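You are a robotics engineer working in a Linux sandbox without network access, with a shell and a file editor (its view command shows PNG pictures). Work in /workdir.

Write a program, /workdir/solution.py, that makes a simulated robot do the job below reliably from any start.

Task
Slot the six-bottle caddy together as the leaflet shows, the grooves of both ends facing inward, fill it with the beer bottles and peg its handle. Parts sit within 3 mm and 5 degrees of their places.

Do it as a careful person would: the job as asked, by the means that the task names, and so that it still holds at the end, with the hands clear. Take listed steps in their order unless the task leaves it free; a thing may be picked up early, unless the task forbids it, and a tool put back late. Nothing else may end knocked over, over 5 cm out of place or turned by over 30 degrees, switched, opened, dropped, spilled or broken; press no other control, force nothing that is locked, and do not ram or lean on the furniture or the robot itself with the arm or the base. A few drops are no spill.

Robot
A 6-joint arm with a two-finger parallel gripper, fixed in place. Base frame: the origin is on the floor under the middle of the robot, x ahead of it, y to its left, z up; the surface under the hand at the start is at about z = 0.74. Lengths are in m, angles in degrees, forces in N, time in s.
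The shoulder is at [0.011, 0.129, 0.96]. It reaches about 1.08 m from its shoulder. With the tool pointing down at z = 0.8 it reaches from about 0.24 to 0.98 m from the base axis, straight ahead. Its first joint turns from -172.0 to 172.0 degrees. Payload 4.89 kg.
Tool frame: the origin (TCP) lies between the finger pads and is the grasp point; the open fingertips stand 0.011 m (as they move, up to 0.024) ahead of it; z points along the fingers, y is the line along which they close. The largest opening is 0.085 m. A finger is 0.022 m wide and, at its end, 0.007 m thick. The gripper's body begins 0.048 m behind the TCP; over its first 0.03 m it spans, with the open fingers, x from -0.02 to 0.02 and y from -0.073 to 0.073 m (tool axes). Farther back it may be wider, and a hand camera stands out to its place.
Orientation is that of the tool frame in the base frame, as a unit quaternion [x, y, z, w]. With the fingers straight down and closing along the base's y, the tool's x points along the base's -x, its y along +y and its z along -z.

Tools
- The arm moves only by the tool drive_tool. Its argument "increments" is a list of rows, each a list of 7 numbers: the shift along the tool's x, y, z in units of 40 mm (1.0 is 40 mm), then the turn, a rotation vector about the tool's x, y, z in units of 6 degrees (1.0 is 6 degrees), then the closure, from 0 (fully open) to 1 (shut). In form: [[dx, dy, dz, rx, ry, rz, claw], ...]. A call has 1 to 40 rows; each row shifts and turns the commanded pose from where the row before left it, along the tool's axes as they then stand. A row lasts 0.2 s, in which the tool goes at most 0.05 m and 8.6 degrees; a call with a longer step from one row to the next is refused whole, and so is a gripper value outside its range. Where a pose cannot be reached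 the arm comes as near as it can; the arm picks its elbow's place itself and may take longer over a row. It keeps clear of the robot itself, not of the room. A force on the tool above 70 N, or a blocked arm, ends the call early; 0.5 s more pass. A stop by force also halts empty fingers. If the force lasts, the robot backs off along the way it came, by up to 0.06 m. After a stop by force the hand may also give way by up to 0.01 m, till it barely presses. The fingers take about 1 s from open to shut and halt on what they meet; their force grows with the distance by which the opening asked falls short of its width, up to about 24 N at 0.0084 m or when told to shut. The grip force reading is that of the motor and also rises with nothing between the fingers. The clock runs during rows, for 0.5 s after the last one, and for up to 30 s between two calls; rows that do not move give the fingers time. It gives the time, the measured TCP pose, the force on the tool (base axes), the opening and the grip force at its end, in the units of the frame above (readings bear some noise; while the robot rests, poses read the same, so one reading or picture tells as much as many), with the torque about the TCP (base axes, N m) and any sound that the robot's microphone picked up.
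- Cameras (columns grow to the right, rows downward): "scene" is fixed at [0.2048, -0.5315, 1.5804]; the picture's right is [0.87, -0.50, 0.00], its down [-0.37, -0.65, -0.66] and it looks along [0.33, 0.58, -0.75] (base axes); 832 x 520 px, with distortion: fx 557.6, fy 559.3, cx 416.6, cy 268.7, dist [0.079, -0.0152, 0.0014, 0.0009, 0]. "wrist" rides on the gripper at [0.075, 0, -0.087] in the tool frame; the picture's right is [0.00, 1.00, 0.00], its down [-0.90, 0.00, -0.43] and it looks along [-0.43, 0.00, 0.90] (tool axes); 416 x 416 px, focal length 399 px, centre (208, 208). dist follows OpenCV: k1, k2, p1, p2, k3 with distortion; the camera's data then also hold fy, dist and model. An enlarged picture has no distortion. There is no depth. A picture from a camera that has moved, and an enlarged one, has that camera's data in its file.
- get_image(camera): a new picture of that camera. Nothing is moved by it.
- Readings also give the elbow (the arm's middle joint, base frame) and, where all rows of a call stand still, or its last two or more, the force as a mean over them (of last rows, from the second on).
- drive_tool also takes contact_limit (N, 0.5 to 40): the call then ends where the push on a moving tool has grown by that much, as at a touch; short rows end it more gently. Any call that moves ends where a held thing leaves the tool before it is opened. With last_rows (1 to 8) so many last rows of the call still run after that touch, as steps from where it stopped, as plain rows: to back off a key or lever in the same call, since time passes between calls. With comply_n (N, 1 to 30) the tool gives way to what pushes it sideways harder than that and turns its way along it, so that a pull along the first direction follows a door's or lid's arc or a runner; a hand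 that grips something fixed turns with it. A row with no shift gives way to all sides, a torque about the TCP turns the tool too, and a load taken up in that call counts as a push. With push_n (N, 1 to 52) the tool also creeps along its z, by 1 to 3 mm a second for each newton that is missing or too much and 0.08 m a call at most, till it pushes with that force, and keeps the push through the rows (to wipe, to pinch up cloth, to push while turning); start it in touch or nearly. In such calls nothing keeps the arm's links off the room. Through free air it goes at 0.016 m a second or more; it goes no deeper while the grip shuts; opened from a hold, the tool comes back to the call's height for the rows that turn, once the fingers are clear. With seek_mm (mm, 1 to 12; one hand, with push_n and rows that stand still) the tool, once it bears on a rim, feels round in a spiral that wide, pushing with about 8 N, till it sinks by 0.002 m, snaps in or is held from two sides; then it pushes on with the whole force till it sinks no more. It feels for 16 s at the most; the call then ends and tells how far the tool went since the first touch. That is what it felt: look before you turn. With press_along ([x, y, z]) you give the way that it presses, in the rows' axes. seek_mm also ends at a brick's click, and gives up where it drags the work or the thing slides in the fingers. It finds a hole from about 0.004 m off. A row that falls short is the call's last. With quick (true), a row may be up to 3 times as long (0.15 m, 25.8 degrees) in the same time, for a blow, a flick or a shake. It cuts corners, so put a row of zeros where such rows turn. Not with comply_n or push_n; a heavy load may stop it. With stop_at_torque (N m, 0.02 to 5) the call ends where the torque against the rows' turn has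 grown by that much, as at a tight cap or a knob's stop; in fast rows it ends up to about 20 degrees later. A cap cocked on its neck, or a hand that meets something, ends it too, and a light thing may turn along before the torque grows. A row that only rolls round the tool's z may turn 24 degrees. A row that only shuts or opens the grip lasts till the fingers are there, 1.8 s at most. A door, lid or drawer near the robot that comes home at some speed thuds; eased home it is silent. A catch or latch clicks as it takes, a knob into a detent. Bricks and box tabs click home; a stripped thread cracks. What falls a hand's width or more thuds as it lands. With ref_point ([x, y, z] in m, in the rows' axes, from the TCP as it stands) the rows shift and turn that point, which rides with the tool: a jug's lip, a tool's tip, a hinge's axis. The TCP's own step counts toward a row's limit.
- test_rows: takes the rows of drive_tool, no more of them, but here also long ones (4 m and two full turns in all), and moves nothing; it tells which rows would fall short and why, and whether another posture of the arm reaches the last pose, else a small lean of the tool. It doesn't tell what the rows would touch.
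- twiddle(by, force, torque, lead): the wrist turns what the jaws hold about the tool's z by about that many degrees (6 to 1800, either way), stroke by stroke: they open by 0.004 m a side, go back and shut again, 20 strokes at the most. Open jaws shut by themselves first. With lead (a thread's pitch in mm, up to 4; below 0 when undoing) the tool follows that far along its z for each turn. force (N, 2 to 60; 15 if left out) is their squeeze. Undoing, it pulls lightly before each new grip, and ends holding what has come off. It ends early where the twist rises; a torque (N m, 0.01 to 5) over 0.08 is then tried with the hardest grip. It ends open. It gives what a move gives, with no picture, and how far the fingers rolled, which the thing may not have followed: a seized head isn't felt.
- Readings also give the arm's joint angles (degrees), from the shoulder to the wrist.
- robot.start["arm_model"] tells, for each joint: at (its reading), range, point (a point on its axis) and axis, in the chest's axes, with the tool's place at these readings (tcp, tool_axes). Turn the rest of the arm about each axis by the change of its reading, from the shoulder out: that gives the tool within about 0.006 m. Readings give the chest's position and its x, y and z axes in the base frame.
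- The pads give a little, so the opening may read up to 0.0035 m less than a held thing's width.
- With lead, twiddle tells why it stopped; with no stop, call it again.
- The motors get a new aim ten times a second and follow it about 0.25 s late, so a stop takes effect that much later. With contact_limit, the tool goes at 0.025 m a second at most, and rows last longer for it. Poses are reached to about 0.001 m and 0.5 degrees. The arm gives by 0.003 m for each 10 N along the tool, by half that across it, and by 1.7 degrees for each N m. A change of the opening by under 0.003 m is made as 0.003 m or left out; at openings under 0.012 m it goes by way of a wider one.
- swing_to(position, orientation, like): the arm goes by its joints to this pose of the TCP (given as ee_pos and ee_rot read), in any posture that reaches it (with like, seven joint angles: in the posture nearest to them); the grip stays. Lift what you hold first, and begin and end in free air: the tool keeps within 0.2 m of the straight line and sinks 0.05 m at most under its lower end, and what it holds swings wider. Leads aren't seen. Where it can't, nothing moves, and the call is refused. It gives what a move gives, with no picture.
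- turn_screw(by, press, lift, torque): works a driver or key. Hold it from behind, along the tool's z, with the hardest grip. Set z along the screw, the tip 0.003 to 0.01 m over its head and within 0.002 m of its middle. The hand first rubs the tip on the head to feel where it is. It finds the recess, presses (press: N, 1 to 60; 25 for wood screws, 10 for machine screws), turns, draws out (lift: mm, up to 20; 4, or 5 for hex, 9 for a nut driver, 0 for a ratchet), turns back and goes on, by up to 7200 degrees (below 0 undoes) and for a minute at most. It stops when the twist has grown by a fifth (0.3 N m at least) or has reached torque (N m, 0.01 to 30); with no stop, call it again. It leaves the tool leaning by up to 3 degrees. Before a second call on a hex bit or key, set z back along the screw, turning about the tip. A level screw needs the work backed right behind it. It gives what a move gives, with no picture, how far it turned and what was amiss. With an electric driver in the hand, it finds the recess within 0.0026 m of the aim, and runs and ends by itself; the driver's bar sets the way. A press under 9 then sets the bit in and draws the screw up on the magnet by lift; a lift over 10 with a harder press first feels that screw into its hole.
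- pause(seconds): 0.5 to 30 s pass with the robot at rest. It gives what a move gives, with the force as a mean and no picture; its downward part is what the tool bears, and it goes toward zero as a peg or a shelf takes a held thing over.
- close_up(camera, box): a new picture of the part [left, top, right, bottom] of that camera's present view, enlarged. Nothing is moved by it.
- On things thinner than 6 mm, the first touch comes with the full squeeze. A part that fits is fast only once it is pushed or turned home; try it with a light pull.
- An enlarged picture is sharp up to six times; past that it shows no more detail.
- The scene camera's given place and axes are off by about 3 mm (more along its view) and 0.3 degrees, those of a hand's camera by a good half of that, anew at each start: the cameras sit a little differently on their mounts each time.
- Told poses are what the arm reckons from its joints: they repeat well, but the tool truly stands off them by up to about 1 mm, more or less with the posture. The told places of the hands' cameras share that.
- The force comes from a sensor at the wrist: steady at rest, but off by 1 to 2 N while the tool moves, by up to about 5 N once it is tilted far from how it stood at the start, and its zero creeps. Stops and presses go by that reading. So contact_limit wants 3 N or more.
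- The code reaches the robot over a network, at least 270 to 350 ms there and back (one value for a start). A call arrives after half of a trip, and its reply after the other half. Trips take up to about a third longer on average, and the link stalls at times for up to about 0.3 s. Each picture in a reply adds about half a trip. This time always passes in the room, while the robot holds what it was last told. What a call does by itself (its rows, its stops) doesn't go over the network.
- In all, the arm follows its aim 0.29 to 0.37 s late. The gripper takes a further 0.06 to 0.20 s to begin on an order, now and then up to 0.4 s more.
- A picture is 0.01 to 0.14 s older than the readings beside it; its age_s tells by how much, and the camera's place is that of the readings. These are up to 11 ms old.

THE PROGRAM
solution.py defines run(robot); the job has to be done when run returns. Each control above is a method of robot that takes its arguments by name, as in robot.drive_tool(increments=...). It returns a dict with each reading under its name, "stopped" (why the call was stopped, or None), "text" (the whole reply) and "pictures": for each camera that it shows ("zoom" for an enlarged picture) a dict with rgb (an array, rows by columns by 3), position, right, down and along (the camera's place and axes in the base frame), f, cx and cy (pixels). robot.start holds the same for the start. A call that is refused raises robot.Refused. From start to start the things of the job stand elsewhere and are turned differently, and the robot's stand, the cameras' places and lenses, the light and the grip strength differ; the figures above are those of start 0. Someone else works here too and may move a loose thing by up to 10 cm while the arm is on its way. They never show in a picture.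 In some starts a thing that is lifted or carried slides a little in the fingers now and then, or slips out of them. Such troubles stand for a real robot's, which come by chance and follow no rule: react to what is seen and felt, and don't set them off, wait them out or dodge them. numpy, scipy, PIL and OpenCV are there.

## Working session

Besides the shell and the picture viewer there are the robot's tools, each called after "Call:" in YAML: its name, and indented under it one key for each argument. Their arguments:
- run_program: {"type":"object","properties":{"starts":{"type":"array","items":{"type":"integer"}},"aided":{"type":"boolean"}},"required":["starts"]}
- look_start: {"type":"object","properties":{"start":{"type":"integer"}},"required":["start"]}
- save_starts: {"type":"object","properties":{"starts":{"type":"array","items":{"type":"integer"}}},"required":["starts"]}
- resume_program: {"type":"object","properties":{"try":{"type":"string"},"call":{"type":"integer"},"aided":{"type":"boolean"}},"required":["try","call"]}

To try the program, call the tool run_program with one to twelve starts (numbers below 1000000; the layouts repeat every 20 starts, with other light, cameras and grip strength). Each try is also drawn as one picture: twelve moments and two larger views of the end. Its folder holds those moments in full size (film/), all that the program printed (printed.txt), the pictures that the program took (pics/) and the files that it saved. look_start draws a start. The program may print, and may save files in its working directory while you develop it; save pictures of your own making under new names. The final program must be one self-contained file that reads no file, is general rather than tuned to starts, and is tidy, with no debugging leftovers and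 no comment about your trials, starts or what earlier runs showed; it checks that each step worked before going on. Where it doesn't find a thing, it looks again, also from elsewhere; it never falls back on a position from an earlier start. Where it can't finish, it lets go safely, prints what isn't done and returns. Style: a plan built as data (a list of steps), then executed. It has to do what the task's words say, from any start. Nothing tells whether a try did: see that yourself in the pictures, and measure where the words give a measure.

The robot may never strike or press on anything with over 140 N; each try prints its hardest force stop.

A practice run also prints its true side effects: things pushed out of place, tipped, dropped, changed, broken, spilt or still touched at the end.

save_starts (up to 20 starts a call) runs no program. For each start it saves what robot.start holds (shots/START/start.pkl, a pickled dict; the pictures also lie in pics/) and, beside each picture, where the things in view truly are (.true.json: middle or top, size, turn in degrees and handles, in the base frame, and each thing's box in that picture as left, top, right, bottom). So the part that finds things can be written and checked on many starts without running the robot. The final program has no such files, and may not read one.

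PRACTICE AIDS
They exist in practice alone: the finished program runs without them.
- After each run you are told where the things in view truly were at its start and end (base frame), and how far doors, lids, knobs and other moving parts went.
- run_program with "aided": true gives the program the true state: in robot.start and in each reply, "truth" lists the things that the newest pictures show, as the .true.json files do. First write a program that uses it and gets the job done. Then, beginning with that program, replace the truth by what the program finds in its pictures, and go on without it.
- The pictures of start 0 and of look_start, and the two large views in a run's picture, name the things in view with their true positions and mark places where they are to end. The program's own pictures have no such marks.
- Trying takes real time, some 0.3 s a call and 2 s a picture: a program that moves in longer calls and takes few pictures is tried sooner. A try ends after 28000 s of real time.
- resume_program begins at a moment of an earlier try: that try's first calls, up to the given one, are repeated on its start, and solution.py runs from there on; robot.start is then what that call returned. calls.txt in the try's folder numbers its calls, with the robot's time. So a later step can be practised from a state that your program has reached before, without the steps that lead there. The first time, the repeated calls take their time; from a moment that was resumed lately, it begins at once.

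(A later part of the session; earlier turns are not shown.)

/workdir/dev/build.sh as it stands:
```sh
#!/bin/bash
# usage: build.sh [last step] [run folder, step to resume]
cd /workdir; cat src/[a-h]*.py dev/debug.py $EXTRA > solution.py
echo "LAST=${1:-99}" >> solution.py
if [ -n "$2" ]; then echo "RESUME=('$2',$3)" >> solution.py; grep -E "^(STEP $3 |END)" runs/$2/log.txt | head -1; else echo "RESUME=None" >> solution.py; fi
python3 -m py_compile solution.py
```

```bash
cd /workdir; cat src/g1_site.py
```

```text
# ---------------------------------------------------------------- moving and seeing

class Trouble(Exception):
    """A step did not work out."""

    def __init__(self, text, thing=None):
        super().__init__(text)
        self.thing = thing


class Missing(Trouble):
    """A thing is not where it was last known to be."""


class Lost(Trouble):
    """A part was looked for everywhere in vain."""


class Awkward(Trouble):
    """No grip on a part, as it lies, takes it to its place."""


# How far a fit may move a thing: three shifts and three turns.
AT_REST, ASKEW = (1.5, 1.5, 0.3, 0.1, 0.1, 0.5), (3, 3, 2, 3, 3, 3)
IN_HAND, SLID = (0.7, 0.8, 0.4, 0.2, 0.6, 0.2), (1.5, 0.8, 3, 0.2, 2, 0.2)
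LEANING = (0.3, 0.3, 0.1, 0.1, 0.7, 0.2)
GROUP, SCENE = (1.5, 1.5, 0.7, 0.08, 0.08, 1), (1.5, 1.5, 1.5, 0.12, 0.12, 0.12)
SIDES = ((0, 0), (60, 0), (-60, 0), (0, -25), (120, 0), (-120, 0), (45, 20), (-45, 20), (0, 25))
NOTHING = 0.0, None


def vantage(target, distance, yaw, lean=0.0):
    """The tool pose that has the target a little above the middle of the hand camera's picture."""
    T = tool_pose([0, 0, 0], yaw, lean)
    camera = T @ MOUNT
    return shifted(T, target - unit(camera[:3, 2] - 0.15 * camera[:3, 1]) * distance - camera[:3, 3])


class Site:
    """The arm, what it holds and what it knows of the table."""

    def __init__(self, robot):
        self.arm, self.room = Arm(robot), Room()
        self.floor, self.trays, self.rise = None, [], 0.0
        self.load, self.gripped, self.backdrop = None, None, None
        self.surveys, self.ends_lean = 0, False

    def members(self, base):
        return [thing for thing in self.room.things if thing.base is base]

    def built(self, *kinds):
        return [thing for thing in self.members(self.floor) if thing.kind in kinds or not kinds]

    def spare(self, kind):
        return [thing for thing in self.room.things if thing.kind is kind and thing.base is not self.floor]

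    def group(self, base, *but):
        """The floor or a tray with the parts that are firm on it, as one shape, and everything else."""
        wobbly = (BOTTLES,) if base is self.floor else (ENDS, PEGS)
        firm = [base] + [thing for thing in self.members(base) if thing not in but and thing.kind not in wobbly]
        shape = assembly((thing.shape, inverse(base.pose) @ thing.pose) for thing in firm)
        return shape, self.room.bodies(*but, *firm)

    def move_group(self, base, T):
        change = T @ inverse(base.pose)
        for thing in (base, *self.members(base)):
            thing.pose = change @ thing.pose

    def level(self, base):
        return (FLOOR_Z if base is self.floor else TRAY_Z) + self.rise

    def check(self, stopped):
        """Passes on why a move stopped, unless the part has gone from the fingers."""
        if self.load:
            part, hold = self.load
            part.pose = self.arm.pose @ hold
            if self.arm.width < part.kind.width(inverse(hold)) / 2:
                self.load, self.backdrop = None, None
                raise Missing(f"the {part.kind.name} slipped out of the fingers", part)
        return stopped

    def go(self, goal):
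        path = self.room.route(self.arm.pose, goal, self.arm.width, self.load)
        if path is None:
            raise Trouble("no clear way for the hand")
        if self.check(self.arm.drive(path)):
            raise Trouble("the hand met something on its way")

    def shift(self, offset, step=10.0, **options):
        return self.check(self.arm.shift(offset, step, **options))

    def tour(self, goals, clearance=20):
        """Takes the hand to each of those poses that it can get to."""
        for T in goals:
            if self.room.gaps([T], self.arm.width, self.load)[0] > clearance and \
                    self.room.route(self.arm.pose, T, self.arm.width, self.load):
                self.go(T)
                yield T

    def visit(self, target, distance, sides):
        return self.tour(vantage(target, distance, *side) for side in sides)

    def park(self):
        """Takes the hand up and out of the scene camera's way."""
        self.go(tool_pose([380, -np.sign(self.arm.scene["position"][1]) * 250, 1150]))

    def survey(self):
        """Finds the floor and both trays with what they hold; each new survey looks from elsewhere."""
        arm, self.room, self.trays = self.arm, Room(), []
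        x, aside = 430 + 45 * (self.surveys % 4), 70 * (-1) ** self.surveys * (self.surveys > 0)
        self.surveys += 1
        stops = sorted((-280, 90, 460), reverse=bool(arm.pose[1, 3] > 90))
        views = [arm.look() for _ in self.tour(tool_pose([x, y + aside, 1190]) for y in stops)]

        def find(shape, z, turn, what):
            fit = spot(views, shape, [pose(z=z, yaw=a) for a in range(0, turn, 4)], (400, 950), (-550, 700), 5)[0]
            if fit.support() < 0.3:
                raise Trouble(f"{what} was not found")
            return fit.pose

        floor = find(FLOOR, FLOOR_Z, 180, "the caddy's floor")
        self.floor = self.room.add(FLOOR, floor @ pose(yaw=0 if floor[:3, 0] @ (floor[:3, 3] - BASE) > 0 else 180))
        self.room.add(LEAFLET, pose(*floor[:2, 3], TABLE_Z))
        for contents in (BOARD_TRAY, BOTTLE_TRAY):
            whole = assembly([(TRAY, np.eye(4)), *((kind.shape, seat) for kind, seat in contents)])
            tray = self.room.add(TRAY, find(whole, TRAY_Z, 360, "a tray"))
            for kind, seat in contents:
                self.room.add(kind.shape, tray.pose @ seat, kind, (tray, seat), tray)
            self.trays.append(tray)
        self.calibrate()
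        views = [self.find_group(tray) for tray in self.trays]
        if None in views:
            raise Trouble("a tray has moved")
        self.tell_slats(views[0])

    def tell_slats(self, view):
        """Two slats are clearly redder than the others."""
        def redness(slat):
            points = apply(slat.pose, corners(np.linspace(-80, 80, 9), [0], 0))
            red, green, blue = np.median(view.sample(view.project(points)[None])[0], axis=0)
            return red / (green + blue)

        slats = sorted(self.spare(MAPLE), key=redness)
        if redness(slats[-2]) < redness(slats[-3]) + 0.08:
            raise Trouble("the red slats were not found")
        slats[-1].kind = slats[-2].kind = RED

    def calibrate(self):
        """Finds how both cameras truly sit, from the floor seen from several sides."""
        arm, floor = self.arm, self.floor.pose
        others = self.room.bodies(self.floor)
        sides = ((340, 0, -25), (430, 60, 18), (450, 100, 0), (220, 100, 0), (220, 0, 0), (220, -100, 0),
                 (450, -100, 0), (430, -60, 18))
        views = [arm.look(apply(floor, FLOOR.skin)) for _ in self.tour(vantage(floor[:3, 3], *side) for side in sides)]

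        def seen_by(view):
            return lambda v: view.camera @ inverse(view.told @ motion(v[6:])) @ floor @ motion(v[:6])

        fit = adjust([(view, FLOOR, seen_by(view)) for view in views], others,
                     (5, 5, 0.3, 0.05, 0.05, 3, 2, 2, 2, 0.25, 0.25, 0.25), (11, *WIDE))
        if len(views) < 3 or min(map(fit.support, range(len(views)))) < 0.4:
            raise Trouble("the caddy's floor has moved")
        arm.hand_fix, floor = motion(fit.values[6:]), floor @ motion(fit.values[:6])
        self.floor.pose, self.rise = floor, floor[2, 3] - FLOOR_Z
        self.park()
        arm.scene_fix = np.eye(4)
        view = arm.look_from_afar(apply(floor, FLOOR.skin * 1.2))
        guess, = search([view], FLOOR, [shifted(floor, -floor[:3, 3] * [1, 1, 0])], about(25, floor[0, 3]),
                        about(25, floor[1, 3]), 2, 1)
        fit = fit_pose([view], FLOOR, guess, (3, 3, 3, 0.2, 0.2, 0.3), others)
        if fit.support() < 0.3:
            raise Trouble("the caddy's floor has moved")
        arm.scene_fix = floor @ inverse(fit.pose)

    def views(self, *things):
        """A picture from the hand and one from afar that shows those things, framed like the backdrop if there is one."""
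        near = self.arm.look()
        self.check(None)
        points = np.concatenate([apply(thing.pose, thing.shape.skin) for thing in things])
        return near, self.arm.look_from_afar(self.backdrop.subject if self.backdrop else points)

    def sight(self, base, *loose, broadside=False):
        """Measures a group, the loose (thing, sigmas) and the held part against each other with both cameras.

        Tells for each loose thing how well it was seen.
        """
        loose = list(loose) + ([(self.load[0], IN_HAND)] if self.load else [])
        ends = [thing for thing in self.members(base) if thing.kind is ENDS]
        views = self.views(base, *ends, *(thing for thing, _ in loose))
        ends = ends if base is self.floor and self.ends_lean else []
        for end in ends:
            upright = base.pose @ end.seat
            found = likeliest(views, END, upright, (1, 1, 1, 0, 3, 0), (1, 1, 1, 0, 1, 0), self.room.bodies(end)).pose
            end.pose = upright @ motion(vector(inverse(upright) @ found) * [0, 0, 0, 0, 1, 0])
        loose = [(end, LEANING) for end in ends] + loose
        supports = self.match(base, loose, *views)
        if self.backdrop and self.new_hold(*views, broadside):
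            supports = self.match(base, loose, *views)
        if ends and np.mean(supports[:len(ends)]) < 0.6:
            raise Missing("the caddy is not where it was", base)
        return supports[len(ends):]

    def match(self, base, loose, near, far):
        """The fit behind sight; it also sets the far view's camera right."""
        things = [thing for thing, _ in loose]
        shape, others = self.group(base, *things)
        origin = pose(*base.pose[:2, 3], self.level(base), heading(base.pose))

        def group(v):
            return origin @ motion(v[6:12])

        def placer(k, thing):
            if self.load and thing is self.load[0]:
                pads, held = self.arm.pads(), self.arm.pose @ self.gripped
                return lambda v: about_frame(pads, v[k:k + 6]) @ held
            rest = inverse(base.pose) @ thing.pose
            return lambda v: group(v) @ about_frame(levelled(rest), v[k:k + 6]) @ rest

        def from_afar(place):
            return lambda v: about_frame(origin, v[:6]) @ place(v)

        shapes = [shape] + [thing.shape for thing in things]
        places = [group] + [placer(12 + 6 * k, thing) for k, thing in enumerate(things)]
        fars = [far] * len(things) + [far.since(self.backdrop)]
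        sightings = [sighting for shape, place, view in zip(shapes, places, fars)
                     for sighting in ((near, shape, place), (view, shape, from_afar(place)))]
        sigmas = np.concatenate([SCENE, GROUP, *(s for _, s in loose)])
        fit = adjust(sightings, others, sigmas, NEAR)
        if min(fit.support(0), fit.support(1)) < 0.75:
            wider = adjust(sightings, others, sigmas, (12, *WIDE))
            if (wider.agreed - fit.agreed)[:2].sum() > 0.15 * fit.shown[:2].sum() + 8:
                fit = wider
        if base is self.floor and fit.support(0) + fit.support(1) < 1.1:
            raise Missing("the caddy is not where it was", base)
        poses = [place(fit.values) for place in places]
        if fit.support(slice(2)) > 0.4:
            self.move_group(base, poses[0])
        for thing, T in zip(things, poses[1:]):
            thing.pose = T
        if self.load:
            self.load = things[-1], inverse(self.arm.pose) @ poses[-1]
        far.camera = inverse(about_frame(origin, fit.values[:6])) @ far.camera
        return [fit.support(slice(2 * k, 2 * k + 2)) for k in range(1, len(shapes))]

    def new_hold(self, near, far, broadside):
        """Looks for a hold that fits the views better, as after a slide in the fingers; tells whether it took one."""
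        part, pads = self.load[0], self.arm.pads()
        views, others = (near, far.since(self.backdrop)), self.room.bodies(part)
        now = fit_pose(views, part.shape, part.pose, IN_HAND, others, NEAR[-1:], pads)

        def gain(fit):
            """How many more edge points agree than it takes to be sure; the far view tells most."""
            needed = min(8 + 0.08 * now.shown[1], 3 * travel(part.shape, fit.pose, now.pose) - 7 if broadside else np.inf)
            near_gain, far_gain = (fit.agreed - fit.shown - now.agreed + now.shown)[0], fit.agreed[1] - now.agreed[1]
            return far_gain + near_gain - max(needed, 0) if fit.support(1) > 0.5 and (broadside or far_gain > 10) else -1

        spans = (60 if broadside and not part.kind.is_round() else 4, 0, 20, 0, 20, 0)
        best = max(scour(views, part.shape, part.pose, spans, SLID, others, pads), key=gain)
        if gain(best) > 0 or broadside:
            self.gripped = inverse(self.arm.pose) @ (best if gain(best) > 0 else now).pose
        return gain(best) > 0

    def find_group(self, base):
        """Looks for the caddy or a tray round its last place, from one side after another; gives the view that shows it."""
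        shape, others = self.group(base)
        stances = [pose(z=self.level(base), yaw=heading(base.pose) + turn) for turn in range(-44, 45, 4)]
        for _ in self.visit(base.pose[:3, 3], 520, SIDES):
            views = [self.arm.look(), self.arm.look_from_afar(apply(base.pose, circle(300, 50, 8)))]
            fit = spot(views, shape, stances, *(about(140, v) for v in base.pose[:2, 3]), 4, others)[0]
            if fit.support() > 0.5:
                self.move_group(base, fit.pose)
                return views[0]
        return None

    def find_part(self, part):
        """Looks for a part till it is sure; the more places show nothing better, the less that takes."""
        best = NOTHING
        for count, finding in enumerate(self.findings(part)):
            best = max(best, finding, key=first)
            if best[0] > max(0.75 - 0.07 * count, 0.55):
                part.pose, part.base = best[1], None
                return
        raise Lost(f"the {part.kind.name} was not found again")

    def findings(self, part):
        """What is seen of a part in its tray and where it was last, then round these places, and then farther off."""
        (tray, seat), last, kind = part.home, part.pose, part.kind
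        part.pose = tray.pose @ seat
        self.find_group(tray)
        places = [tray.pose @ seat] + [last] * (part.base is not tray)
        for T in (T for T in places if self.room.gap(apply(T, part.shape.skin), part) < 20):
            if kind.is_round() or T[2, 2] < 0.9:
                yield self.examine(part, [T], ((4, 4, 4, 8, 8, 4), ASKEW))
                continue
            foot = along(T, z=kind.tips[0, 2])
            leaning = [about_frame(foot, [0, 0, 6, lean, 0, 0]) @ T for lean in (-48, -32, -16, 16, 32, 48)]
            guesses = [along(T, x, 0, 8) for x in (0, -25, 25, -50, 50)] + leaning * (kind is LONG)
            yield self.examine(part, guesses, ((14, 5, 10, 8, 10, 2), ASKEW))
        ring = circle(200, 0, 8) + (tray.pose if part.base is tray else last)[:3, 3]
        spots = [T[:3, 3] for T in places[::-1]] + sorted(ring, key=lambda place: np.linalg.norm(place - last[:3, 3]))
        ranges = [((4, 4, 0, 0, 0, 8), FLAT)] + [((4, 4, 8, 8, 8, 4), ASKEW)] * (kind is not PEGS)
        for sides, (x, y, _) in product((SIDES, SIDES[5::-1]), spots):
            for _ in islice(self.visit(np.array([x, y, TABLE_Z]), 400 if kind is PEGS else 500, sides), 1):
                for T in self.strays(part, x, y):
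                    reversed_ = about_frame(pose(*apply(T, part.shape.skin).mean(0)), [0, 0, 0, 0, 0, 180]) @ T
                    yield self.examine(part, [T, reversed_][:1 + (T[2, 2] < 0.5)], *ranges)
            yield NOTHING

    def strays(self, part, x, y):
        """The likeliest poses of a part that may lie round that place; pegs are told by their colour."""
        near, others = self.arm.look(), self.room.bodies(part, *self.trays)
        levels = [TABLE_Z, TRAY_Z] + [TRAY_Z + SLAT_RISE] * (part.kind is ENDS)
        stances = [shifted(T, UP * (z + self.rise)) for T in part.kind.rests() for z in levels]

        def possible(T):
            points = apply(T, part.shape.skin)
            middle = points.mean(0, keepdims=True)
            in_caddy = np.all(np.abs(apply(inverse(self.floor.pose), middle)[0, :2]) < (123, 85))
            unseen = part.kind is PEGS and hidden(middle, near.camera[:3, 3], [*others, *near.blockers], 0)[0]
            rests = self.room.gap(points, part) < 4.5 and self.room.gap((points + middle) / 2, part) > 0
            return rests and not in_caddy and not unseen

        if part.kind is PEGS:
            return spot_reddish(near, PEG, stances, possible)
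        views = near, self.arm.look_from_afar(circle(260, TRAY_Z, 8) + [x, y, 0])
        fits = spot(views, part.shape, stances, about(150, x), about(150, y), 3, others, 10, possible)
        found = sorted(((evidence(views, part.shape, fit.pose, others), fit.pose) for fit in fits), key=first, reverse=True)
        log('  strays', [v.n for v in views], *[(vector(T)[:3].round(), float(round(e, 2))) for e, T in found[:4]])
        return apart(part.shape, [T for share, T in found if share > 0.47], 10, 2)

    def examine(self, part, guesses, *ranges):
        """How plainly the part shows from close by, from several sides, at the best pose round the guesses; and that pose.

        A range holds spans and sigmas; a later one counts only if the earlier ones show too little.
        """
        points, best = np.concatenate([apply(T, part.shape.skin) for T in guesses]), NOTHING
        away, middle = 240 + np.ptp(part.shape.skin, axis=0).max() * 0.6, points.mean(0)
        stops = islice(self.visit(middle, away, SIDES[1:]), 2 if part.kind is PEGS else 3)
        views = [self.arm.look(middle + 1.1 * (points - middle), 160) for _ in stops]
        others = self.room.bodies(part, *self.trays)
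        for spans, sigmas in ranges:
            if len(views) > 1 and best[0] < 0.75:
                fit = max((likeliest(views, part.shape, T, spans, sigmas, others) for T in guesses), key=Fit.merit)
                share = evidence(views, part.shape, fit.pose, others)
                if part.kind is PEGS:
                    share = fit.support() > 0.55 and all(overlap(v, reddish(v, away), PEG, fit.pose) > 0.45 for v in views)
                log('  confirm', [v.n for v in views], vector(fit.pose), fit.agreed / (fit.shown + 3), '%.2f' % evidence(views, part.shape, fit.pose, others))
                if apply(fit.pose, part.shape.skin)[:, 2].min() > TABLE_Z + self.rise - 4:
                    best = max(best, (share, fit.pose), key=first)
        return best
```

```bash
cd /workdir; cat src/g2_job.py src/h_plan.py
```

```text
# ---------------------------------------------------------------- fitting a part

DOWNWARD, FORWARD = np.array([0.0, 0.0, -1.0]), np.array([1.0, 0.0, 0.0])
STANDOFF, LEAD_IN, HOVER, FREE = 45.0, 17.0, 5.0, np.inf
AFLOAT = pose(z=1.1)  # lifts the handle from the bottom of the holes to their middle


class Guesses:
    """Where an opening may truly be, as shifts and turns of the seat, narrowed down by tries that missed."""

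    def __init__(self, tips, way, play):
        rng = np.random.default_rng(0)
        scatter = rng.normal(size=(600, 4)) * rng.choice([0.45, 0.9], size=(600, 1))
        scatter[0] = 0
        scale = np.where(np.isfinite(play), np.clip(np.array(play) / 0.55, 1, 3), 0)
        self.tips, self.play = tips, play
        self.offsets = np.column_stack([scatter[:, :3] * scale, scatter[:, 3:] * 0.2 * way])
        self.places = np.array([apply(motion(v), tips) for v in self.offsets])
        self.weights = np.ones(len(scatter))

    def fits(self, place, tips=slice(None)):
        return np.all(np.abs(self.places - place)[:, tips] < self.play, axis=(1, 2))

    def best(self):
        if np.all(self.weights == 1):
            return np.eye(4)
        return motion(self.offsets[np.argmax([self.weights @ self.fits(place) for place in self.places])])

    def missed(self, T, blamed):
        place = apply(T, self.tips)
        self.weights = self.weights * np.where(self.fits(place), 0.2, np.where(self.fits(place, blamed), 0.4, 0.99))


class Fitting:
    """Brings the held part along a straight way to its seat on a base; left is how far it still has to go."""

    def __init__(self, site, base, seat, way, start=None):
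        self.site, self.arm, self.base, self.seat, self.way = site, site.arm, base, seat, way
        self.part, self.felt = site.load[0], np.eye(4)
        self.start = self.left() if start is None else start

    def goal(self, left=0.0):
        return along(self.base.pose @ self.seat @ self.felt, *(-self.way * left))

    def direction(self):
        return self.goal()[:3, :3] @ self.way

    def miss(self, left=0.0):
        """Where each leading corner of the part is from its place, in the seat's axes."""
        tips = self.part.kind.tips
        return apply(inverse(self.goal(left)) @ self.arm.pose @ self.site.load[1], tips) - tips

    def left(self):
        return -self.miss().mean(0) @ self.way

    def sight(self):
        self.site.sight(self.site.floor, *([] if self.base is self.site.floor else [(self.base, AT_REST)]))

    def back_out(self, left):
        if self.left() < left - 1:
            self.site.shift(self.direction() * (self.left() - left), 3)

    def align(self, left, play):
        """Brings the part in line with its seat, that far short of it.

        The arm leaves out small steps and lands a little off its aim, anew each time. So each
        correction goes by way of a larger step, and later ones only nudge the aim.
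        """
        arm, tips, shifts, turns = self.arm, self.part.kind.tips, 0, 0
        for attempt in range(12):
            allowed = np.clip(0.35 * np.array(play), 0.18, 1.0) * (1.3 + 0.1 * attempt)
            miss, place = self.miss(left), arm.pose @ self.site.load[1]
            tilt = vector(inverse(self.goal()) @ place)[3:]
            twisted = np.abs(tilt).max() > 0.45 or np.any(np.abs(miss - miss.mean(0)) > 0.8 * allowed)
            if not twisted and np.all(np.abs(miss) <= allowed):
                return
            turns += twisted
            change = -np.r_[miss.mean(0) / (1 + shifts), tilt * twisted / np.clip(turns, 1, 3)]
            shifts = min(shifts + 1, 2) if np.linalg.norm(miss.mean(0)) < 2 else 0
            pivot = self.goal()
            pivot[:3, 3] = apply(place, tips).mean(0)
            detour = np.r_[1.3 * (self.way == 0) - 2 * self.way, self.way * twisted]
            tool, aside = (about_frame(pivot, change + extra) @ arm.pose for extra in (0, detour))
            self.site.check(arm.drive(between(arm.pose, aside, 4, 1.5) + [aside, tool, tool]))
            if twisted:
                arm.look(apply(place, tips))

    def feel(self, level, give):
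        """Steps past an edge that is met that far from the seat; gives the corners that bear on it, if any."""
        arm, direction = self.arm, self.direction()
        force, torque = arm.force, arm.torque
        marks = np.arange(level - 3, max(level - 10 - give, 0), -1.5 if give else -6)
        for step in -np.diff([self.left(), *marks]):
            self.site.shift(direction * step, 5)
            twist = (arm.torque - torque) @ arm.pose[:3, 1] * (len(self.part.kind.tips) > 1)
            if (force - arm.force) @ direction > 2.5 or abs(twist) > 0.1:
                levers = apply(self.part.pose, self.part.kind.tips) - arm.pose[:3, 3]
                blamed = np.flatnonzero(np.cross(direction, levers) @ arm.pose[:3, 1] * twist > 0)
                return list(blamed if len(blamed) else range(len(levers)))
        return []

    def slide_in(self, level):
        """Slides the part round on the edge that it bears on; tells whether it sank past it."""
        way = self.direction() @ self.arm.pose[:3, :3]
        self.site.check(self.arm.drive([self.arm.pose] * 2, push_n=8, seek_mm=3, press_along=[*map(float, way)]))
        log('  seek', self.left(), self.miss(), self.arm.reply['text'][:500])
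        return self.left() < level / 3

    def thread(self, level, play, give=0, sliding=False):
        """Gets the part past an edge that it meets that far from its seat and that leaves it this play.

        The edge may give way by so much; on a flat one the part can be slid about.
        """
        guesses = Guesses(self.part.kind.tips, self.way, play)
        if self.left() > level + LEAD_IN + 3:
            self.advance(level + HOVER, slack=12)
            if self.left() > level + HOVER + 2.5:
                lower = shifted(self.part.pose, self.direction() * (self.left() - level))
                self.site.gripped = inverse(self.arm.pose) @ lower
                self.site.shift(self.direction() * -HOVER, 3)
        for _ in range(9):
            self.sight()
            self.felt = guesses.best()
            self.align(level + HOVER, play)
            tried = inverse(self.base.pose @ self.seat) @ self.part.pose
            blamed = self.feel(level, give)
            if not blamed or sliding and self.slide_in(level):
                return
            guesses.missed(tried, blamed)
            self.back_out(level + HOVER)
        raise Trouble(f"the {self.part.kind.name} does not go in")

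    def advance(self, left, past=0.0, limit=4.0, slack=3.0):
        """Moves the part straight on till it is that far from its seat, or up to past farther till it meets something.

        After a touch it goes on as long as it gets farther with a light push; it may end short by the slack.
        """
        before, force = np.inf, self.arm.force
        while left + 2.5 < self.left() < before - 1.5 or past and before == np.inf:
            start, before, slow = self.arm.pose, self.left(), max(left, 3)
            marks = np.r_[np.linspace(before, slow, int(max(before - slow, 0) / 4) + 2)[1:],
                          np.arange(slow - 1.5, left - past - 0.1, -1.5)]
            path = [shifted(start, self.direction() * (before - mark)) for mark in marks if mark < before]
            self.site.check(self.arm.drive(path, contact_limit=limit))
            if (force - self.arm.force) @ self.direction() > limit:
                break
        if self.left() > left + slack:
            raise Trouble(f"the {self.part.kind.name} caught on its way")


def withdrawn(T, way, left):
    """The pose from which a part still has that far to go to T: straight down, or along its own way."""
    return shifted(T, -left * (way if way is DOWNWARD else T[:3, :3] @ way))


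def centred(hold, planned):
    """The hold once the pads have centred the part and turned it parallel to them."""
    change = vector(hold @ inverse(planned))
    return motion(change * [1, 0, 1, 0, 1, 0]) @ planned


class Job(Site):
    """The kinds of step that the plan is made of."""

    fitting = None

    def stances(self, part, poses, grip, way, lefts, clearance=0.8):
        """Those poses of a part at which the hand fits, and along the way that leads to them; the roomiest first."""
        kind, found = part.kind, []
        for T in poses:
            tools = [withdrawn(T, way, left) @ grip for left in np.linspace(*lefts, 6)]
            if skeleton(tools[0]) is not None:
                coming = [along(tools[0], z=-share * STANDOFF) for share in (0, 0.5, 1)]
                gap = min(self.room.gaps(coming, kind.opening(grip), but=[part], most=8).min(),
                          self.room.gaps(tools, kind.width(grip), but=[part], most=8).min())
                if gap > clearance:
                    found.append((abs(roll(tools[0])) / 60 - gap, T))
        return [T for _, T in sorted(found, key=first)]

    def choose(self, parts, grips, seats, way, lefts):
        """One of the parts, put in the pose to think of it in, and a grip for which every move is possible."""
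        kind = parts[0].kind
        for clearance, grip, part in product((0.8, -1), grips, parts):
            starts = self.stances(part, kind.turned(part.pose), grip, DOWNWARD, (0, kind.lift), clearance)[:2]
            ends = self.stances(part, seats, grip, way, lefts, clearance)[:2] if starts else ()
            for start, end in product(starts, ends):
                out = [T @ grip for T in kind.way_out(start)]
                if self.room.gaps(out, kind.width(grip), but=[part]).min() > clearance and self.room.route(
                        out[-1], withdrawn(end, way, lefts[1]) @ grip, kind.width(grip), (part, inverse(grip))):
                    part.pose = start
                    return part, grip
        raise Awkward(f"no way to bring the {kind.name} to its place", parts[0])

    def take(self, part, grip, sigmas=FLAT):
        """Looks at the part from close by and shuts the fingers on it."""
        arm, kind = self.arm, part.kind

        def look():
            fit = fit_pose([arm.look()], kind.shape, part.pose, sigmas, self.room.bodies(part, *self.trays))
            if fit.support() < 0.5:
                raise Missing(f"the {kind.name} is not where it was", part)
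            part.pose = fit.pose

        if abs(arm.width - kind.opening(grip)) > 3:
            arm.grip(kind.opening(grip))
        self.go(along(part.pose @ grip, z=-STANDOFF))
        if part.base in self.trays:
            self.sight(part.base)
        look()
        if arm.move(part.pose @ grip, 5, contact_limit=6) and arm.move(part.pose @ grip, 3, contact_limit=6):
            raise Missing(f"the fingers met something at the {kind.name}", part)
        look()
        arm.grip(0)
        if abs(arm.width - kind.width(grip)) > 3.5:
            raise Missing(f"the fingers missed the {kind.name}", part)
        self.gripped = centred(inverse(arm.pose) @ part.pose, inverse(grip))
        self.load = part, self.gripped

    def pick(self, part, grip):
        """Takes a part and draws it out of its tray."""
        self.take(part, grip)
        part.base = None
        tool = inverse(self.gripped)
        self.check(self.arm.drive([T @ tool for T in part.kind.way_out(self.arm.pose @ self.gripped)]))

    def let_go(self):
        (part, hold), self.load, self.fitting, self.backdrop = self.load, None, None, None
        self.arm.grip(part.kind.opening(inverse(hold)))
        self.arm.move(along(self.arm.pose, z=-STANDOFF), 8)

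    def show(self, hover):
        """Holds the part up over that tool pose, turned broadside to the scene camera, and measures the hold.

        A picture of that place without the part, the backdrop, later tells the part's edges from all others.
        """
        (part, hold), eye = self.load, np.array(self.arm.scene["position"]) * 1000
        caddy = np.concatenate([apply(thing.pose, thing.shape.skin) for thing in (self.floor, *self.built())])
        rise = max(caddy[:, 2].max() + 20 - apply(hover @ hold, part.shape.skin)[:, 2].min(), 10)
        tool = raised(hover, hover[2, 3] + rise)
        middle = pose(*apply(tool @ hold, part.shape.skin).mean(0))
        poses = {turn: about_frame(middle, [0, 0, 0, 0, 0, turn]) @ tool for turn in range(-80, 81, 20)}
        if not self.backdrop:
            sweep = [apply(T @ hold, part.shape.skin) for T in (hover, *poses.values())]
            self.backdrop = self.arm.look_from_afar(np.concatenate([caddy, *sweep]))

        def worth(turn):
            T = poses[turn]
            seen = 1 - hidden(apply(T @ hold, part.shape.skin), eye, robot_bodies(T, self.arm.width), 0).mean()
            facing = 1 if part.kind.is_round() else abs(T[:3, 1] @ unit((eye - middle[:3, 3]) * [1, 1, 0]))
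            return seen * min(facing, 0.75) - abs(turn) / 600

        if next(self.tour((poses[turn] for turn in sorted(poses, key=worth, reverse=True)), 5), None) is not None:
            self.sight(self.floor, broadside=True)

    def bring(self, kind, base, seats, way, lefts):
        """Takes a part, unless one is held, and brings it to where its way into one of the seats begins."""
        if not self.load:
            parts = sorted(self.spare(kind), key=lambda part: (part.base is not None, -np.linalg.norm(part.pose[:2, 3])))
            self.pick(*self.choose(parts, kind.grips, [base.pose @ seat for seat in seats], way, lefts))
        part, hold = self.load
        ends = self.stances(part, [base.pose @ seat for seat in seats], inverse(hold), way, lefts, -6)
        if not ends:
            raise Trouble(f"no room for the hand at the place of the {kind.name}")
        fitting = Fitting(self, base, inverse(base.pose) @ ends[0], way, lefts[1])
        self.show(fitting.goal(fitting.start) @ inverse(hold))
        self.go(fitting.goal(fitting.start) @ inverse(self.load[1]))
        self.fitting = fitting
        return fitting

    def lower(self, kind, base, seats, gates):
        """Lowers a part of that kind to one of the seats, past the gates: (distance from the seat, play) pairs."""
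        fitting = self.bring(kind, base, seats, DOWNWARD, (0, gates[0][0] + LEAD_IN))
        for gate in gates:
            fitting.thread(*gate)
        fitting.advance(0, 8, kind.push, kind.slack)
        part, seat = fitting.part, base.pose @ fitting.seat
        self.let_go()
        part.pose = seat @ pose(*(inverse(seat) @ part.pose)[:2, 3])
        part.base, part.seat = self.floor, inverse(self.floor.pose) @ seat
        self.make_sure(part)

    def make_sure(self, part):
        """Checks that a part that was let go sits in its place."""
        seen = self.sight(self.floor, (part, AT_REST))[0] > 0.4
        if not seen and (finding := self.examine(part, [part.pose], (AT_REST, AT_REST)))[0] > 0.5:
            seen, part.pose = True, finding[1]
        miss = vector(inverse(self.floor.pose @ part.seat) @ part.pose)
        log('  placed', miss, 'floor', vector(self.floor.pose))
        good = seen and np.linalg.norm(miss[:3]) < 3 and np.linalg.norm(miss[3:]) < 5
        part.base = self.floor if good else None
        if not good:
            text = f"the {part.kind.name} does not sit in its place"
            raise Trouble(text) if seen else Missing(text, part)

    def place(self, kind, seat, gates):
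        self.lower(kind, self.floor, kind.turned(seat), gates)

    def holes(self, T):
        """Where the holes of both ends are along a handle at T, the rear one first."""
        return np.sort([apply(inverse(T) @ end.pose, [0, 0, HOLE_Z])[0] for end in self.built(ENDS)])

    def start_handle(self, gate):
        """Pushes the handle through one end until it balances there; the end leans along with it."""
        seats = HANDLES.turned(pose(z=HOLE_Z + HANDLE_HEIGHT / 2) @ AFLOAT)
        fitting = self.bring(HANDLES, self.floor, seats, FORWARD, (END_X, gate[0] + LEAD_IN))
        fitting.thread(*gate)
        fitting.advance(END_X, limit=5)
        self.ends_lean = True
        for _ in range(4):
            fitting.sight()
            short = self.holes(fitting.part.pose)[0]
            if short < 1.5:
                break
            self.shift(fitting.direction() * short, 3, contact_limit=4)
        self.let_go()
        fitting.part.base, fitting.part.seat = self.floor, fitting.seat @ inverse(AFLOAT)

    def retake(self, handle):
        """Takes the handle between the ends; it may have tipped in its hole and moved with that end."""
        seat = self.floor.pose @ handle.seat
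        level = along(seat, x=(inverse(seat) @ handle.pose)[0, 3] - 4)
        for grip in SECOND_HOLDS:
            if self.stances(handle, [seat], grip, FORWARD, (0, END_X)) and self.stances(handle, [level], grip, DOWNWARD, (0, 0)):
                self.go(along(level @ grip, z=-STANDOFF))
                self.sight(self.floor)
                handle.pose = likeliest(self.views(self.floor, handle), HANDLE, level, (16, 1, 0, 0, 9, 1),
                                        (2, 0.7, 0.2, 0.5, 1, 1), self.room.bodies(handle),
                                        along(seat, -END_X, 0, -HANDLE_HEIGHT / 2)).pose
                self.sight(self.floor, (handle, (1, 0.5, 0.15, 0.5, 1, 1)))
                log('  holes', self.holes(seat) - about(END_X), vector(inverse(self.floor.pose @ handle.seat) @ handle.pose))
                return self.take(handle, grip, (2, 0.5, 0.1, 0, 0.2, 0.5))
        raise Trouble("no room for the hand on the handle")

    def straighten(self, fitting):
        """Stands the ends upright, which lean along with the handle and stay so on the slats that they shift.

        The handle bears on the end that leans more and draws it back, and then lifts off both.
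        """
        for _ in range(5):
            fitting.sight()
            leans = self.holes(fitting.goal()) - about(END_X)
            log('  holes', leans, fitting.miss())
            fitting.align(0, (2, 2, 2))
            if np.abs(leans).max() < 2.5:
                return
            k, home = np.abs(leans).argmax(), self.arm.pose
            side, ahead = 2 * k - 1, fitting.direction() * leans[k]
            bearing = about_frame(along(fitting.goal(), x=-side * END_X), [0, 0, 0, 0, 0.9 * side, 0]) @ home
            path = between(home, shifted(home, ahead), 4) + [shifted(bearing, ahead)] * 2
            path += between(path[-1], bearing, 3) + [bearing]
            self.check(self.arm.drive(path + [shifted(home, UP * z) for z in np.repeat([0, 1.2, 2.4, 0], 3)]))

    def finish_handle(self, gate):
        """Pushes the handle on through the other end."""
        handle, = self.built(HANDLES)
        self.retake(handle)
        fitting = self.fitting = Fitting(self, self.floor, handle.seat @ AFLOAT, FORWARD)
        fitting.sight()
        if fitting.left() > gate[0] - 12:
            fitting.align(fitting.left(), (FREE, 1.5, 1.5))
            fitting.thread(*gate)
        fitting.advance(0, limit=5)
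        self.straighten(Fitting(self, self.floor, handle.seat, FORWARD))
        self.let_go()
        self.sight(self.floor, (handle, (2, 0.5, 0.5, 0.2, 0.2, 0.2)))
        seat = self.floor.pose @ handle.seat
        log('  holes', self.holes(seat) - about(END_X), vector(inverse(seat) @ handle.pose))
        if np.abs(self.holes(seat) - about(END_X)).max() > 4.5 or np.linalg.norm((handle.pose - seat)[:3, 3]) > 2.3:
            raise Trouble("the handle and the ends do not sit in their places")

    def peg(self, outward, gate):
        """Sets a peg in the handle's hole at the far or the near end."""
        handle, = self.built(HANDLES)
        side = np.sign(handle.pose[:3, 0] @ self.floor.pose[:3, 0]) * outward
        seats = [pose(side * PEG_X, 0, 28, 90 * (1 + side) + yaw) for yaw in range(-75, 76, 25)]
        self.lower(PEGS, handle, seats, [gate])

    def perches(self, part):
        """Poses in which a lying part is easy to take: a peg on its tray's free middle, a board across two caps."""
        kind = part.kind
        if kind is PEGS:
            middle = apply(part.home[0].pose, [-1, 80, 7.5])
            return [T for yaw in (0, 40, -40, 80, -80) for T in kind.turned(pose(*middle, yaw) @ LYING @ pose(z=20))]
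        (_, thickness, height), caps = kind.widths, [bottle.pose[:3, 3] for bottle in self.spare(BOTTLES)]
        pairs = [pose(*(a + b) / 2, np.degrees(np.arctan2(*(b - a)[1::-1])))
                 for a, b in product(caps, caps) if 60 < np.linalg.norm(b - a) < 110]
        poses = [along(pair, 28 * (kind.shape is SLAT), -height / 2, thickness / 2) @ ON_FACE for pair in pairs]
        return self.stances(part, poses, kind.grips[0], DOWNWARD, (0, kind.lift), 2)

    def move_aside(self, part, holds, rests):
        """Takes a part by one of the holds and sets it down in one of those poses."""
        self.pick(*self.choose([part], holds, rests, DOWNWARD, (0, LEAD_IN)))
        hold = self.load[1]
        for rest in self.stances(part, rests, inverse(hold), DOWNWARD, (0, LEAD_IN), -6)[:1]:
            self.go(shifted(rest, UP * LEAD_IN) @ inverse(hold))
        self.shift(DOWNWARD * (LEAD_IN + 1), 2, contact_limit=4)
        self.let_go()

    def free(self, part):
        """Moves a part that lies awkwardly to a perch; short dividers that hem the long one in are stood aside first."""
        kind, (tray, _) = part.kind, part.home
        holds = kind.side_holds if part.pose[2, 2] < 0.3 else ()
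        shorts = [thing for thing in self.members(tray) if thing.kind is SHORT and kind is LONG]
        if any(self.stances(part, kind.turned(part.pose), hold, DOWNWARD, (0, 0), -1) for hold in holds):
            self.move_aside(part, holds, self.perches(part))
        elif shorts:
            rests = [tray.pose @ pose(x, y, 60, yaw) for x, y, yaw in product((30, 100), (-70, 70), (90, -90))]
            self.move_aside(shorts[0], END_HOLDS, rests)
            self.find_part(part)

    def recover(self, trouble):
        """Gets clear, back along the way in, and looks for what went missing."""
        arm, fitting, self.fitting = self.arm, self.fitting, None
        if self.load and self.load[0].base is self.floor:
            if fitting and fitting.left() < fitting.start - 4:
                self.shift(fitting.direction() * -3, 3)
                self.shift(fitting.direction() * (fitting.left() - fitting.start), 3, contact_limit=5)
            self.let_go()
        elif self.load and fitting:
            fitting.back_out(fitting.start)
        elif not self.load:
            arm.grip(max(arm.width + 12, 30) if arm.asked == 0 else arm.asked)
            if self.room.gaps([arm.pose], arm.width)[0] < 10:
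                arm.move(along(arm.pose, z=-STANDOFF), 5, contact_limit=10)
        if isinstance(trouble, Missing) and trouble.thing is self.floor:
            self.find_group(self.floor)
        elif isinstance(trouble, Missing) and trouble.thing.base is not self.floor:
            self.find_part(trouble.thing)
        elif isinstance(trouble, Awkward):
            self.free(trouble.thing)

    def withdraw(self):
        """Sets down what is still held, where it came from, and takes the hand clear."""
        if self.load and self.load[0].base is None:
            part, hold = self.load
            tray, seat = part.home
            for _ in self.tour((along(T, z=part.kind.lift + 10) @ inverse(hold) for T in part.kind.turned(tray.pose @ seat)), 0):
                self.shift(DOWNWARD * (part.kind.lift + 12), 2, contact_limit=4)
                break
            else:
                return
        if self.load:
            self.let_go()
        self.park()


# ---------------------------------------------------------------- the plan

# The leaflet stands behind the caddy and leans back; this wedge, placed by the caddy's floor, holds it.
LEAFLET = Shape().solid([(x, y, z) for y in about(230) for x, z in ((145, 0), (400, 0), (210, 250), (400, 250))])


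def slats(kind, layer):
    return [(kind.name, Job.place, kind, pose(0, y, 28 * layer), [(SHOULDER - 28 * (layer - 1), (0.9, 0.55, FREE))])
            for y in about(GROOVE_Y)]


PLAN = [
    ("find the parts", Job.survey),
    *[("end", Job.place, ENDS, pose(x, 0, 0, yaw), [(TENON, (0.55, 0.9, FREE))]) for x, yaw in ((END_X, 180), (-END_X, 0))],
    *slats(MAPLE, 1), *slats(RED, 2), *slats(MAPLE, 3),
    ("long divider", Job.place, LONG, pose(0, 0, 60), [(END_TOP + 6, (3, FREE, FREE)), (6, (0.7, 0.5, FREE), 1, True)]),
    *[("short divider", Job.place, SHORT, pose(x, 0, 60, 90), [(84, (1.1, FREE, FREE)), (30, (0.75, 0.75, FREE))])
      for x in about(NOTCH_X)],
    *[("bottle", Job.place, BOTTLES, pose(x, y, 166), [(165, (3, 3, FREE)), (84, (2.5, 2.5, FREE)), (3, (1, 1, FREE))])
      for x in (2 * NOTCH_X, 0, -2 * NOTCH_X) for y in about(NOTCH_X)],
    ("handle, first end", Job.start_handle, (END_X + 6 + HANDLE_HALF, (FREE, 0.7, 0.8), 9)),
    ("handle, second end", Job.finish_handle, (HANDLE_HALF - END_X + 6, (FREE, 0.7, 0.8), 9)),
    *[("peg", Job.peg, outward, (15.5, (0.55, 0.55, FREE))) for outward in (1, -1)],
]


def carry_out(job, action, arguments):
    """Tries a step a few times; gives what stood in its way, if it can't be done."""
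    trouble = None
    for _ in range(9):
        try:
            if trouble:
                job.recover(trouble)
            return action(job, *arguments)
        except (Trouble, job.arm.robot.Refused) as new:
            trouble = new
            if isinstance(trouble, Lost):
                break
    return trouble


def run(robot):
    job = Job(robot)
    for done, (_, action, *arguments) in enumerate(PLAN):
        trouble = carry_out(job, action, arguments)
        if trouble:
            print(f"Stopped: {trouble}. Not done: {', '.join(name for name, *_ in PLAN[done:])}.")
            break
    else:
        print("The caddy is built, filled and pegged.")
    try:
        job.recover(None)
        job.withdraw()
    except (Trouble, robot.Refused) as trouble:
        print(f"The hand could not withdraw: {trouble}.")
```

```bash
cd /workdir; cat dev/debug.py dev/drops.py; cat dev/tail.sh dev/sum.sh; ls runs; du -sh runs/*
```

```text
# ---- development wrapper
import pickle,sys,os,time,traceback,io
np.set_printoptions(precision=2,suppress=True,linewidth=200)
LOG=open('log.txt','w'); ORDER=open('order.txt','w'); FITS=open('fits.pkl','wb'); TRUTH=open('truth.pkl','wb')
def log(*a): print(*a,file=LOG,flush=True)
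class Proxy:
    def __init__(s,r,n=0): s.r=r; s.n=n; s.start=r.start
    def __getattr__(s,k):
        f=getattr(s.r,k)
        if k=='Refused': return f
        def g(**kw):
            s.n+=1; out=f(**kw)
            for p in (out.get('pictures') or {}).values(): p['n']=s.n; ORDER.write(f'{s.n}\n'); ORDER.flush()
            if out.get('pictures') and out.get('truth'): pickle.dump((s.n,JOB[0].arm.pose if JOB else None,out['truth']),TRUTH); TRUTH.flush()
            if k=='drive_tool':
                rows=np.array(kw['increments']); o={a:b for a,b in kw.items() if a!='increments'}
                snd={a:b for a,b in out.items() if a not in KNOWN}
                log(f"   d{s.n} t{out['time']:.0f} r{len(rows)}",np.round(np.array(out['ee_pos'])*1000,1),'F',np.array(out['contact_force']),'M',np.array(out['wrist_torque'])+np.cross(Rotation.from_quat(out['ee_rot']).as_matrix()[:,2]*.142,out['contact_force']),'w%.1f'%(out['width']*1000),o or '',(out['stopped'] or '')[:60],snd or '',EXTRA(out))
            return out
        return g
KNOWN={'stopped','text','time','ee_pos','ee_rot','contact_force','wrist_torque','width','grip_force','joint angles','elbow','chest position','chest axes','pictures','truth','mean force',"joints allow a turn about the tool's z of"}
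EXTRA=lambda out:''
_print=print
_vinit=View.__init__
def vinit(s,p): _vinit(s,p); s.n=p.get('n',0)
View.__init__=vinit
_adjust=adjust
def adjust(sightings,bl,sigmas,reaches):
    t=time.time(); f=_adjust(sightings,bl,sigmas,reaches)
    recs=[]
    for v,sh,pl in sightings:
        a=visible_edges(v,sh,pl(f.values),[*bl,*[(s,at(f.values)) for w,s,at in sightings if w.rgb is v.rgb and at is not pl]]); recs.append((v.n,a[1].astype('f4')))
    inner=any(f.name in ('new_hold','scour') for f in traceback.extract_stack(limit=7))
    if not inner: pickle.dump(recs,FITS); FITS.flush()
    if len(reaches) and not QUIET and not inner and sys._getframe(2).f_code.co_name not in ('<genexpr>',) and sys._getframe(3).f_code.co_name not in ('<genexpr>','spot','slid'): log('  fit',sorted({v.n for v,*_ in sightings}),*[f.values[i:i+6] for i in range(6*(len(f.values)>12 or len(sightings)==2),len(f.values),6)],'sup',(f.agreed/(f.shown+3)),f.shown.astype(int),'%.1fs'%(time.time()-t))
    return f
QUIET=False
def trace(cls,name,after):
    f=getattr(cls,name)
    def g(s,*a,**k):
        r=f(s,*a,**k); after(s,r,*a,**k); return r
    setattr(cls,name,g)
trace(Fitting,'feel',lambda s,r,level,*a:log('  feel',[int(i) for i in r],'level %.1f left %.1f'%(level,s.left()),'miss',s.miss().ravel(),'felt',vector(s.felt)))
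trace(Fitting,'align',lambda s,r,left,*a:log('  align',s.arm.robot.n,s.miss(left).ravel()))
trace(Fitting,'advance',lambda s,r,left,*a,**k:log('  advance %.1f -> %.1f'%(left,s.left())))
trace(Job,'choose',lambda s,r,parts,grips,*a:log('  choose',r[0].pose[:3,3],'grip',[i for i,g in enumerate(grips) if g is r[1]],'roll',round(roll(r[0].pose@r[1]))))
NAMED={k:v for k,v in list(globals().items()) if isinstance(v,(Shape,Kind))}
def save(job,i,extra=None):
    nm={id(v):k for k,v in NAMED.items()}
    class P(pickle.Pickler):
        def persistent_id(s,o):
            if id(o) in nm: return nm[id(o)]
            if isinstance(o,Proxy): return 'robot'
            if isinstance(o,type) and o.__name__ in ('Job','Arm','Room','Thing','Shape','View','Fitting'): return o.__name__
    P(open(f'state{i}.pkl' if extra is None else f'{i}.pkl','wb')).dump((job,job.arm.robot.n if extra is None else extra))
View.__getstate__=lambda s:{k:v for k,v in s.__dict__.items() if k not in ('tone','layers')}
def _setstate(s,d): s.__dict__.update(d); s.tone=cv2.GaussianBlur(np.sqrt(s.rgb.astype(np.float32)+8),(0,0),0.7); s.layers=[s.tone]
View.__setstate__=_setstate
_match=Site.match
def match(s,*a):
    save(s,f'match{a[2].n}',a); return _match(s,*a)
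Site.match=match
JOB=[]
def restore(path,robot):
    class U(pickle.Unpickler):
        def persistent_load(s,k): return robot if k=='robot' else globals()[k]
    job,robot.n=U(open(path,'rb')).load(); job.__dict__.setdefault('backdrop',None); return job
_recover=Job.recover
def recover(s,e):
    if e:
        r=s.arm.robot; log('TROUBLE',r.n,repr(e)); print(STEP[0],r.n,e); save(s,f'trouble{r.n}',STEP[0])
        r.get_image(camera='wrist'); r.get_image(camera='scene')
    _recover(s,e)
Job.recover=recover
trace(Site,'new_hold',lambda s,r,n,f,b:r and log('  SLID' if travel(s.load[0].shape,s.gripped,s.load[1])>2.5 else '  rehold',n.n,'show'*b,vector(inverse(pose(z=14))@s.gripped@inverse(s.load[1])@pose(z=14))[[0,2,4]]))
STEP=[0]
def run(robot):
    robot=Proxy(robot); first=0
    if RESUME: job=restore(f'/workdir/runs/{RESUME[0]}/state{RESUME[1]}.pkl',robot); first=RESUME[1]
    else: job=Job(robot)
    t0=time.time(); JOB.append(job)
    try:
        for i,(name,action,*args) in list(enumerate(PLAN))[first:LAST]:
            STEP[0]=i; save(job,i); log(f'STEP {i} {name} call {robot.n} real {time.time()-t0:.0f} cpu {time.process_time():.0f}')
            e=carry_out(job,action,args)
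            if e: log('GAVE UP',repr(e)); print('gave up',i,e); break
        else: save(job,i+1); print('done')
        log(f'END call {robot.n} real {time.time()-t0:.0f} cpu {time.process_time():.0f}')
        job.recover(None); job.withdraw(); robot.get_image(camera='scene')
    except Exception as e:
        log('FAILED',traceback.format_exc()); print('step',STEP,repr(e))
# ---- practice only: lets parts fall so that the recovery can be tried
_pick=Job.pick; DROPPED=set(); RNG=[]
def pick(s,part,grip):
    _pick(s,part,grip)
    if not RNG: RNG.append(np.random.default_rng(int(s.arm.scene['rgb'].sum())+SEED))
    if STEP[0] in DROPS and STEP[0] not in DROPPED:
        r=RNG[0]; v=np.r_[r.normal(size=2)*SIDE,r.uniform(*HEIGHT)]
        log('DROP',STEP[0],v); s.shift(v*[0,0,1],30)
        s.check(s.arm.move(about_frame(s.arm.pads(),[0,0,0,TILT*r.uniform(-1,1),0,0])@shifted(s.arm.pose,v*[1,1,0]),20))
        DROPPED.add(STEP[0]); s.arm.grip(s.arm.width+5); s.arm.grip(0); s.check(None); log('STILL HELD')
Job.pick=pick
SEED,SIDE,HEIGHT,TILT=0,2.5,(10,130),0
#!/bin/bash
# usage: tail.sh [run] [lines]: the log from the first drop on, without fits
cd /workdir; R=${1:+$(ls -d runs/$1*|head -1)}; R=${R:-$(ls -d runs/* | tail -1)}
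grep -A2000 -m1 "^DROP" $R/log.txt | grep -vE "^  (fit|align|advance)" | sed -E 's/ M \[[^]]*\]//; s/\{.stopped in.*//; s/ +/ /g' | cut -c1-170 | head -${2:-60}
#!/bin/bash
# usage: sum.sh prefix: one block per run
for d in /workdir/runs/$1*; do echo "== $(basename $d) $(grep -E '^(END)' $d/log.txt) taps $(grep -c 'feel \[[0-9]' $d/log.txt)"; awk '/^STEP/{s=$2} /^TROUBLE|^GAVE|^FAILED|SLID/{print "  " s, $0}' $d/log.txt | cut -c1-110 | head -${2:-8}; done
034_start81
035_start94
035_start96
043_start94
044_start109
044_start110
044_start111
044_start112
044_start113
044_start114
044_start115
044_start116
044_start117
044_start118
226M	runs/034_start81
316M	runs/035_start94
557M	runs/035_start96
44M	runs/043_start94
204M	runs/044_start109
206M	runs/044_start110
216M	runs/044_start111
99M	runs/044_start112
335M	runs/044_start113
304M	runs/044_start114
231M	runs/044_start115
212M	runs/044_start116
693M	runs/044_start117
360M	runs/044_start118
```

```bash
cd /workdir; cat /tmp/dr.py; for r in 044_start111 044_start116 044_start109 044_start113 044_start118 044_start110 044_start114 044_start115; do echo "== $r"; grep -E "^(DROP|TROUBLE|GAVE|END)" runs/$r/log.txt | cut -c1-130 | head -8; done; tail -3 solution.py
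```

```text
DROPS={9,10,13}; SEED,SIDE,HEIGHT,TILT=0,8,(60,200),20
== 044_start111
DROP 9 [-5.54 -4.39 86.04]
TROUBLE 261 Missing('the long divider slipped out of the fingers')
TROUBLE 282 Awkward('no way to bring the long divider to its place')
TROUBLE 316 Awkward('no way to bring the long divider to its place')
TROUBLE 350 Awkward('no way to bring the long divider to its place')
TROUBLE 354 Awkward('no way to bring the long divider to its place')
TROUBLE 358 Awkward('no way to bring the long divider to its place')
TROUBLE 362 Awkward('no way to bring the long divider to its place')
== 044_start116
DROP 9 [ -6.86  -7.21 137.31]
TROUBLE 260 Missing('the long divider slipped out of the fingers')
GAVE UP Lost('the long divider was not found again')
END call 379 real 1058 cpu 164
== 044_start109
DROP 9 [ 2.45  2.97 76.9 ]
TROUBLE 275 Missing('the long divider slipped out of the fingers')
TROUBLE 296 Awkward('no way to bring the long divider to its place')
TROUBLE 299 Awkward('no way to bring the long divider to its place')
TROUBLE 302 Awkward('no way to bring the long divider to its place')
TROUBLE 305 Awkward('no way to bring the long divider to its place')
TROUBLE 308 Awkward('no way to bring the long divider to its place')
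TROUBLE 311 Awkward('no way to bring the long divider to its place')
== 044_start113
DROP 9 [ 4.4  -2.3  67.37]
TROUBLE 270 Missing('the long divider slipped out of the fingers')
DROP 10 [  7.32 -13.15 141.99]
TROUBLE 338 Missing('the short divider slipped out of the fingers')
DROP 13 [ -2.     6.93 140.17]
TROUBLE 469 Missing('the bottle slipped out of the fingers')
TROUBLE 499 Awkward('no way to bring the bottle to its place')
TROUBLE 502 Awkward('no way to bring the bottle to its place')
== 044_start118
DROP 9 [  4.14  -0.1  196.55]
TROUBLE 305 Missing('the long divider slipped out of the fingers')
DROP 10 [ -5.54   8.75 195.87]
TROUBLE 368 Missing('the short divider slipped out of the fingers')
DROP 13 [  4.81   9.55 186.65]
TROUBLE 535 Missing('the bottle slipped out of the fingers')
TROUBLE 559 Awkward('no way to bring the bottle to its place')
TROUBLE 562 Awkward('no way to bring the bottle to its place')
== 044_start110
TROUBLE 231 Missing('the maple slat slipped out of the fingers')
TROUBLE 346 Awkward('no way to bring the maple slat to its place')
TROUBLE 349 Awkward('no way to bring the maple slat to its place')
TROUBLE 352 Awkward('no way to bring the maple slat to its place')
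TROUBLE 355 Awkward('no way to bring the maple slat to its place')
TROUBLE 358 Awkward('no way to bring the maple slat to its place')
TROUBLE 361 Awkward('no way to bring the maple slat to its place')
TROUBLE 364 Awkward('no way to bring the maple slat to its place')
== 044_start114
DROP 9 [  0.82  -2.22 126.57]
TROUBLE 277 Missing('the long divider slipped out of the fingers')
TROUBLE 298 Awkward('no way to bring the long divider to its place')
DROP 10 [ 14.19  -4.92 197.61]
TROUBLE 387 Missing('the short divider slipped out of the fingers')
TROUBLE 445 Missing('the fingers missed the short divider')
TROUBLE 591 Awkward('no way to bring the short divider to its place')
TROUBLE 594 Awkward('no way to bring the short divider to its place')
== 044_start115
DROP 9 [  0.33  -7.94 193.39]
TROUBLE 313 Missing('the long divider slipped out of the fingers')
GAVE UP Lost('the long divider was not found again')
END call 486 real 1200 cpu 186
DROPS={9,10,13}; SEED,SIDE,HEIGHT,TILT=0,8,(60,200),20
LAST=99
RESUME=None
```

```bash
cd /workdir; rm -rf runs/043_start94 runs/044_start112 runs/035_start96; echo "DROPS={9,10,13}; SEED,SIDE,HEIGHT,TILT=0,8,(60,200),20" > /tmp/dr.py; EXTRA="dev/drops.py /tmp/dr.py" dev/build.sh 14; tail -4 solution.py
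```

```text
SEED,SIDE,HEIGHT,TILT=0,2.5,(10,130),0
DROPS={9,10,13}; SEED,SIDE,HEIGHT,TILT=0,8,(60,200),20
LAST=14
RESUME=None
```

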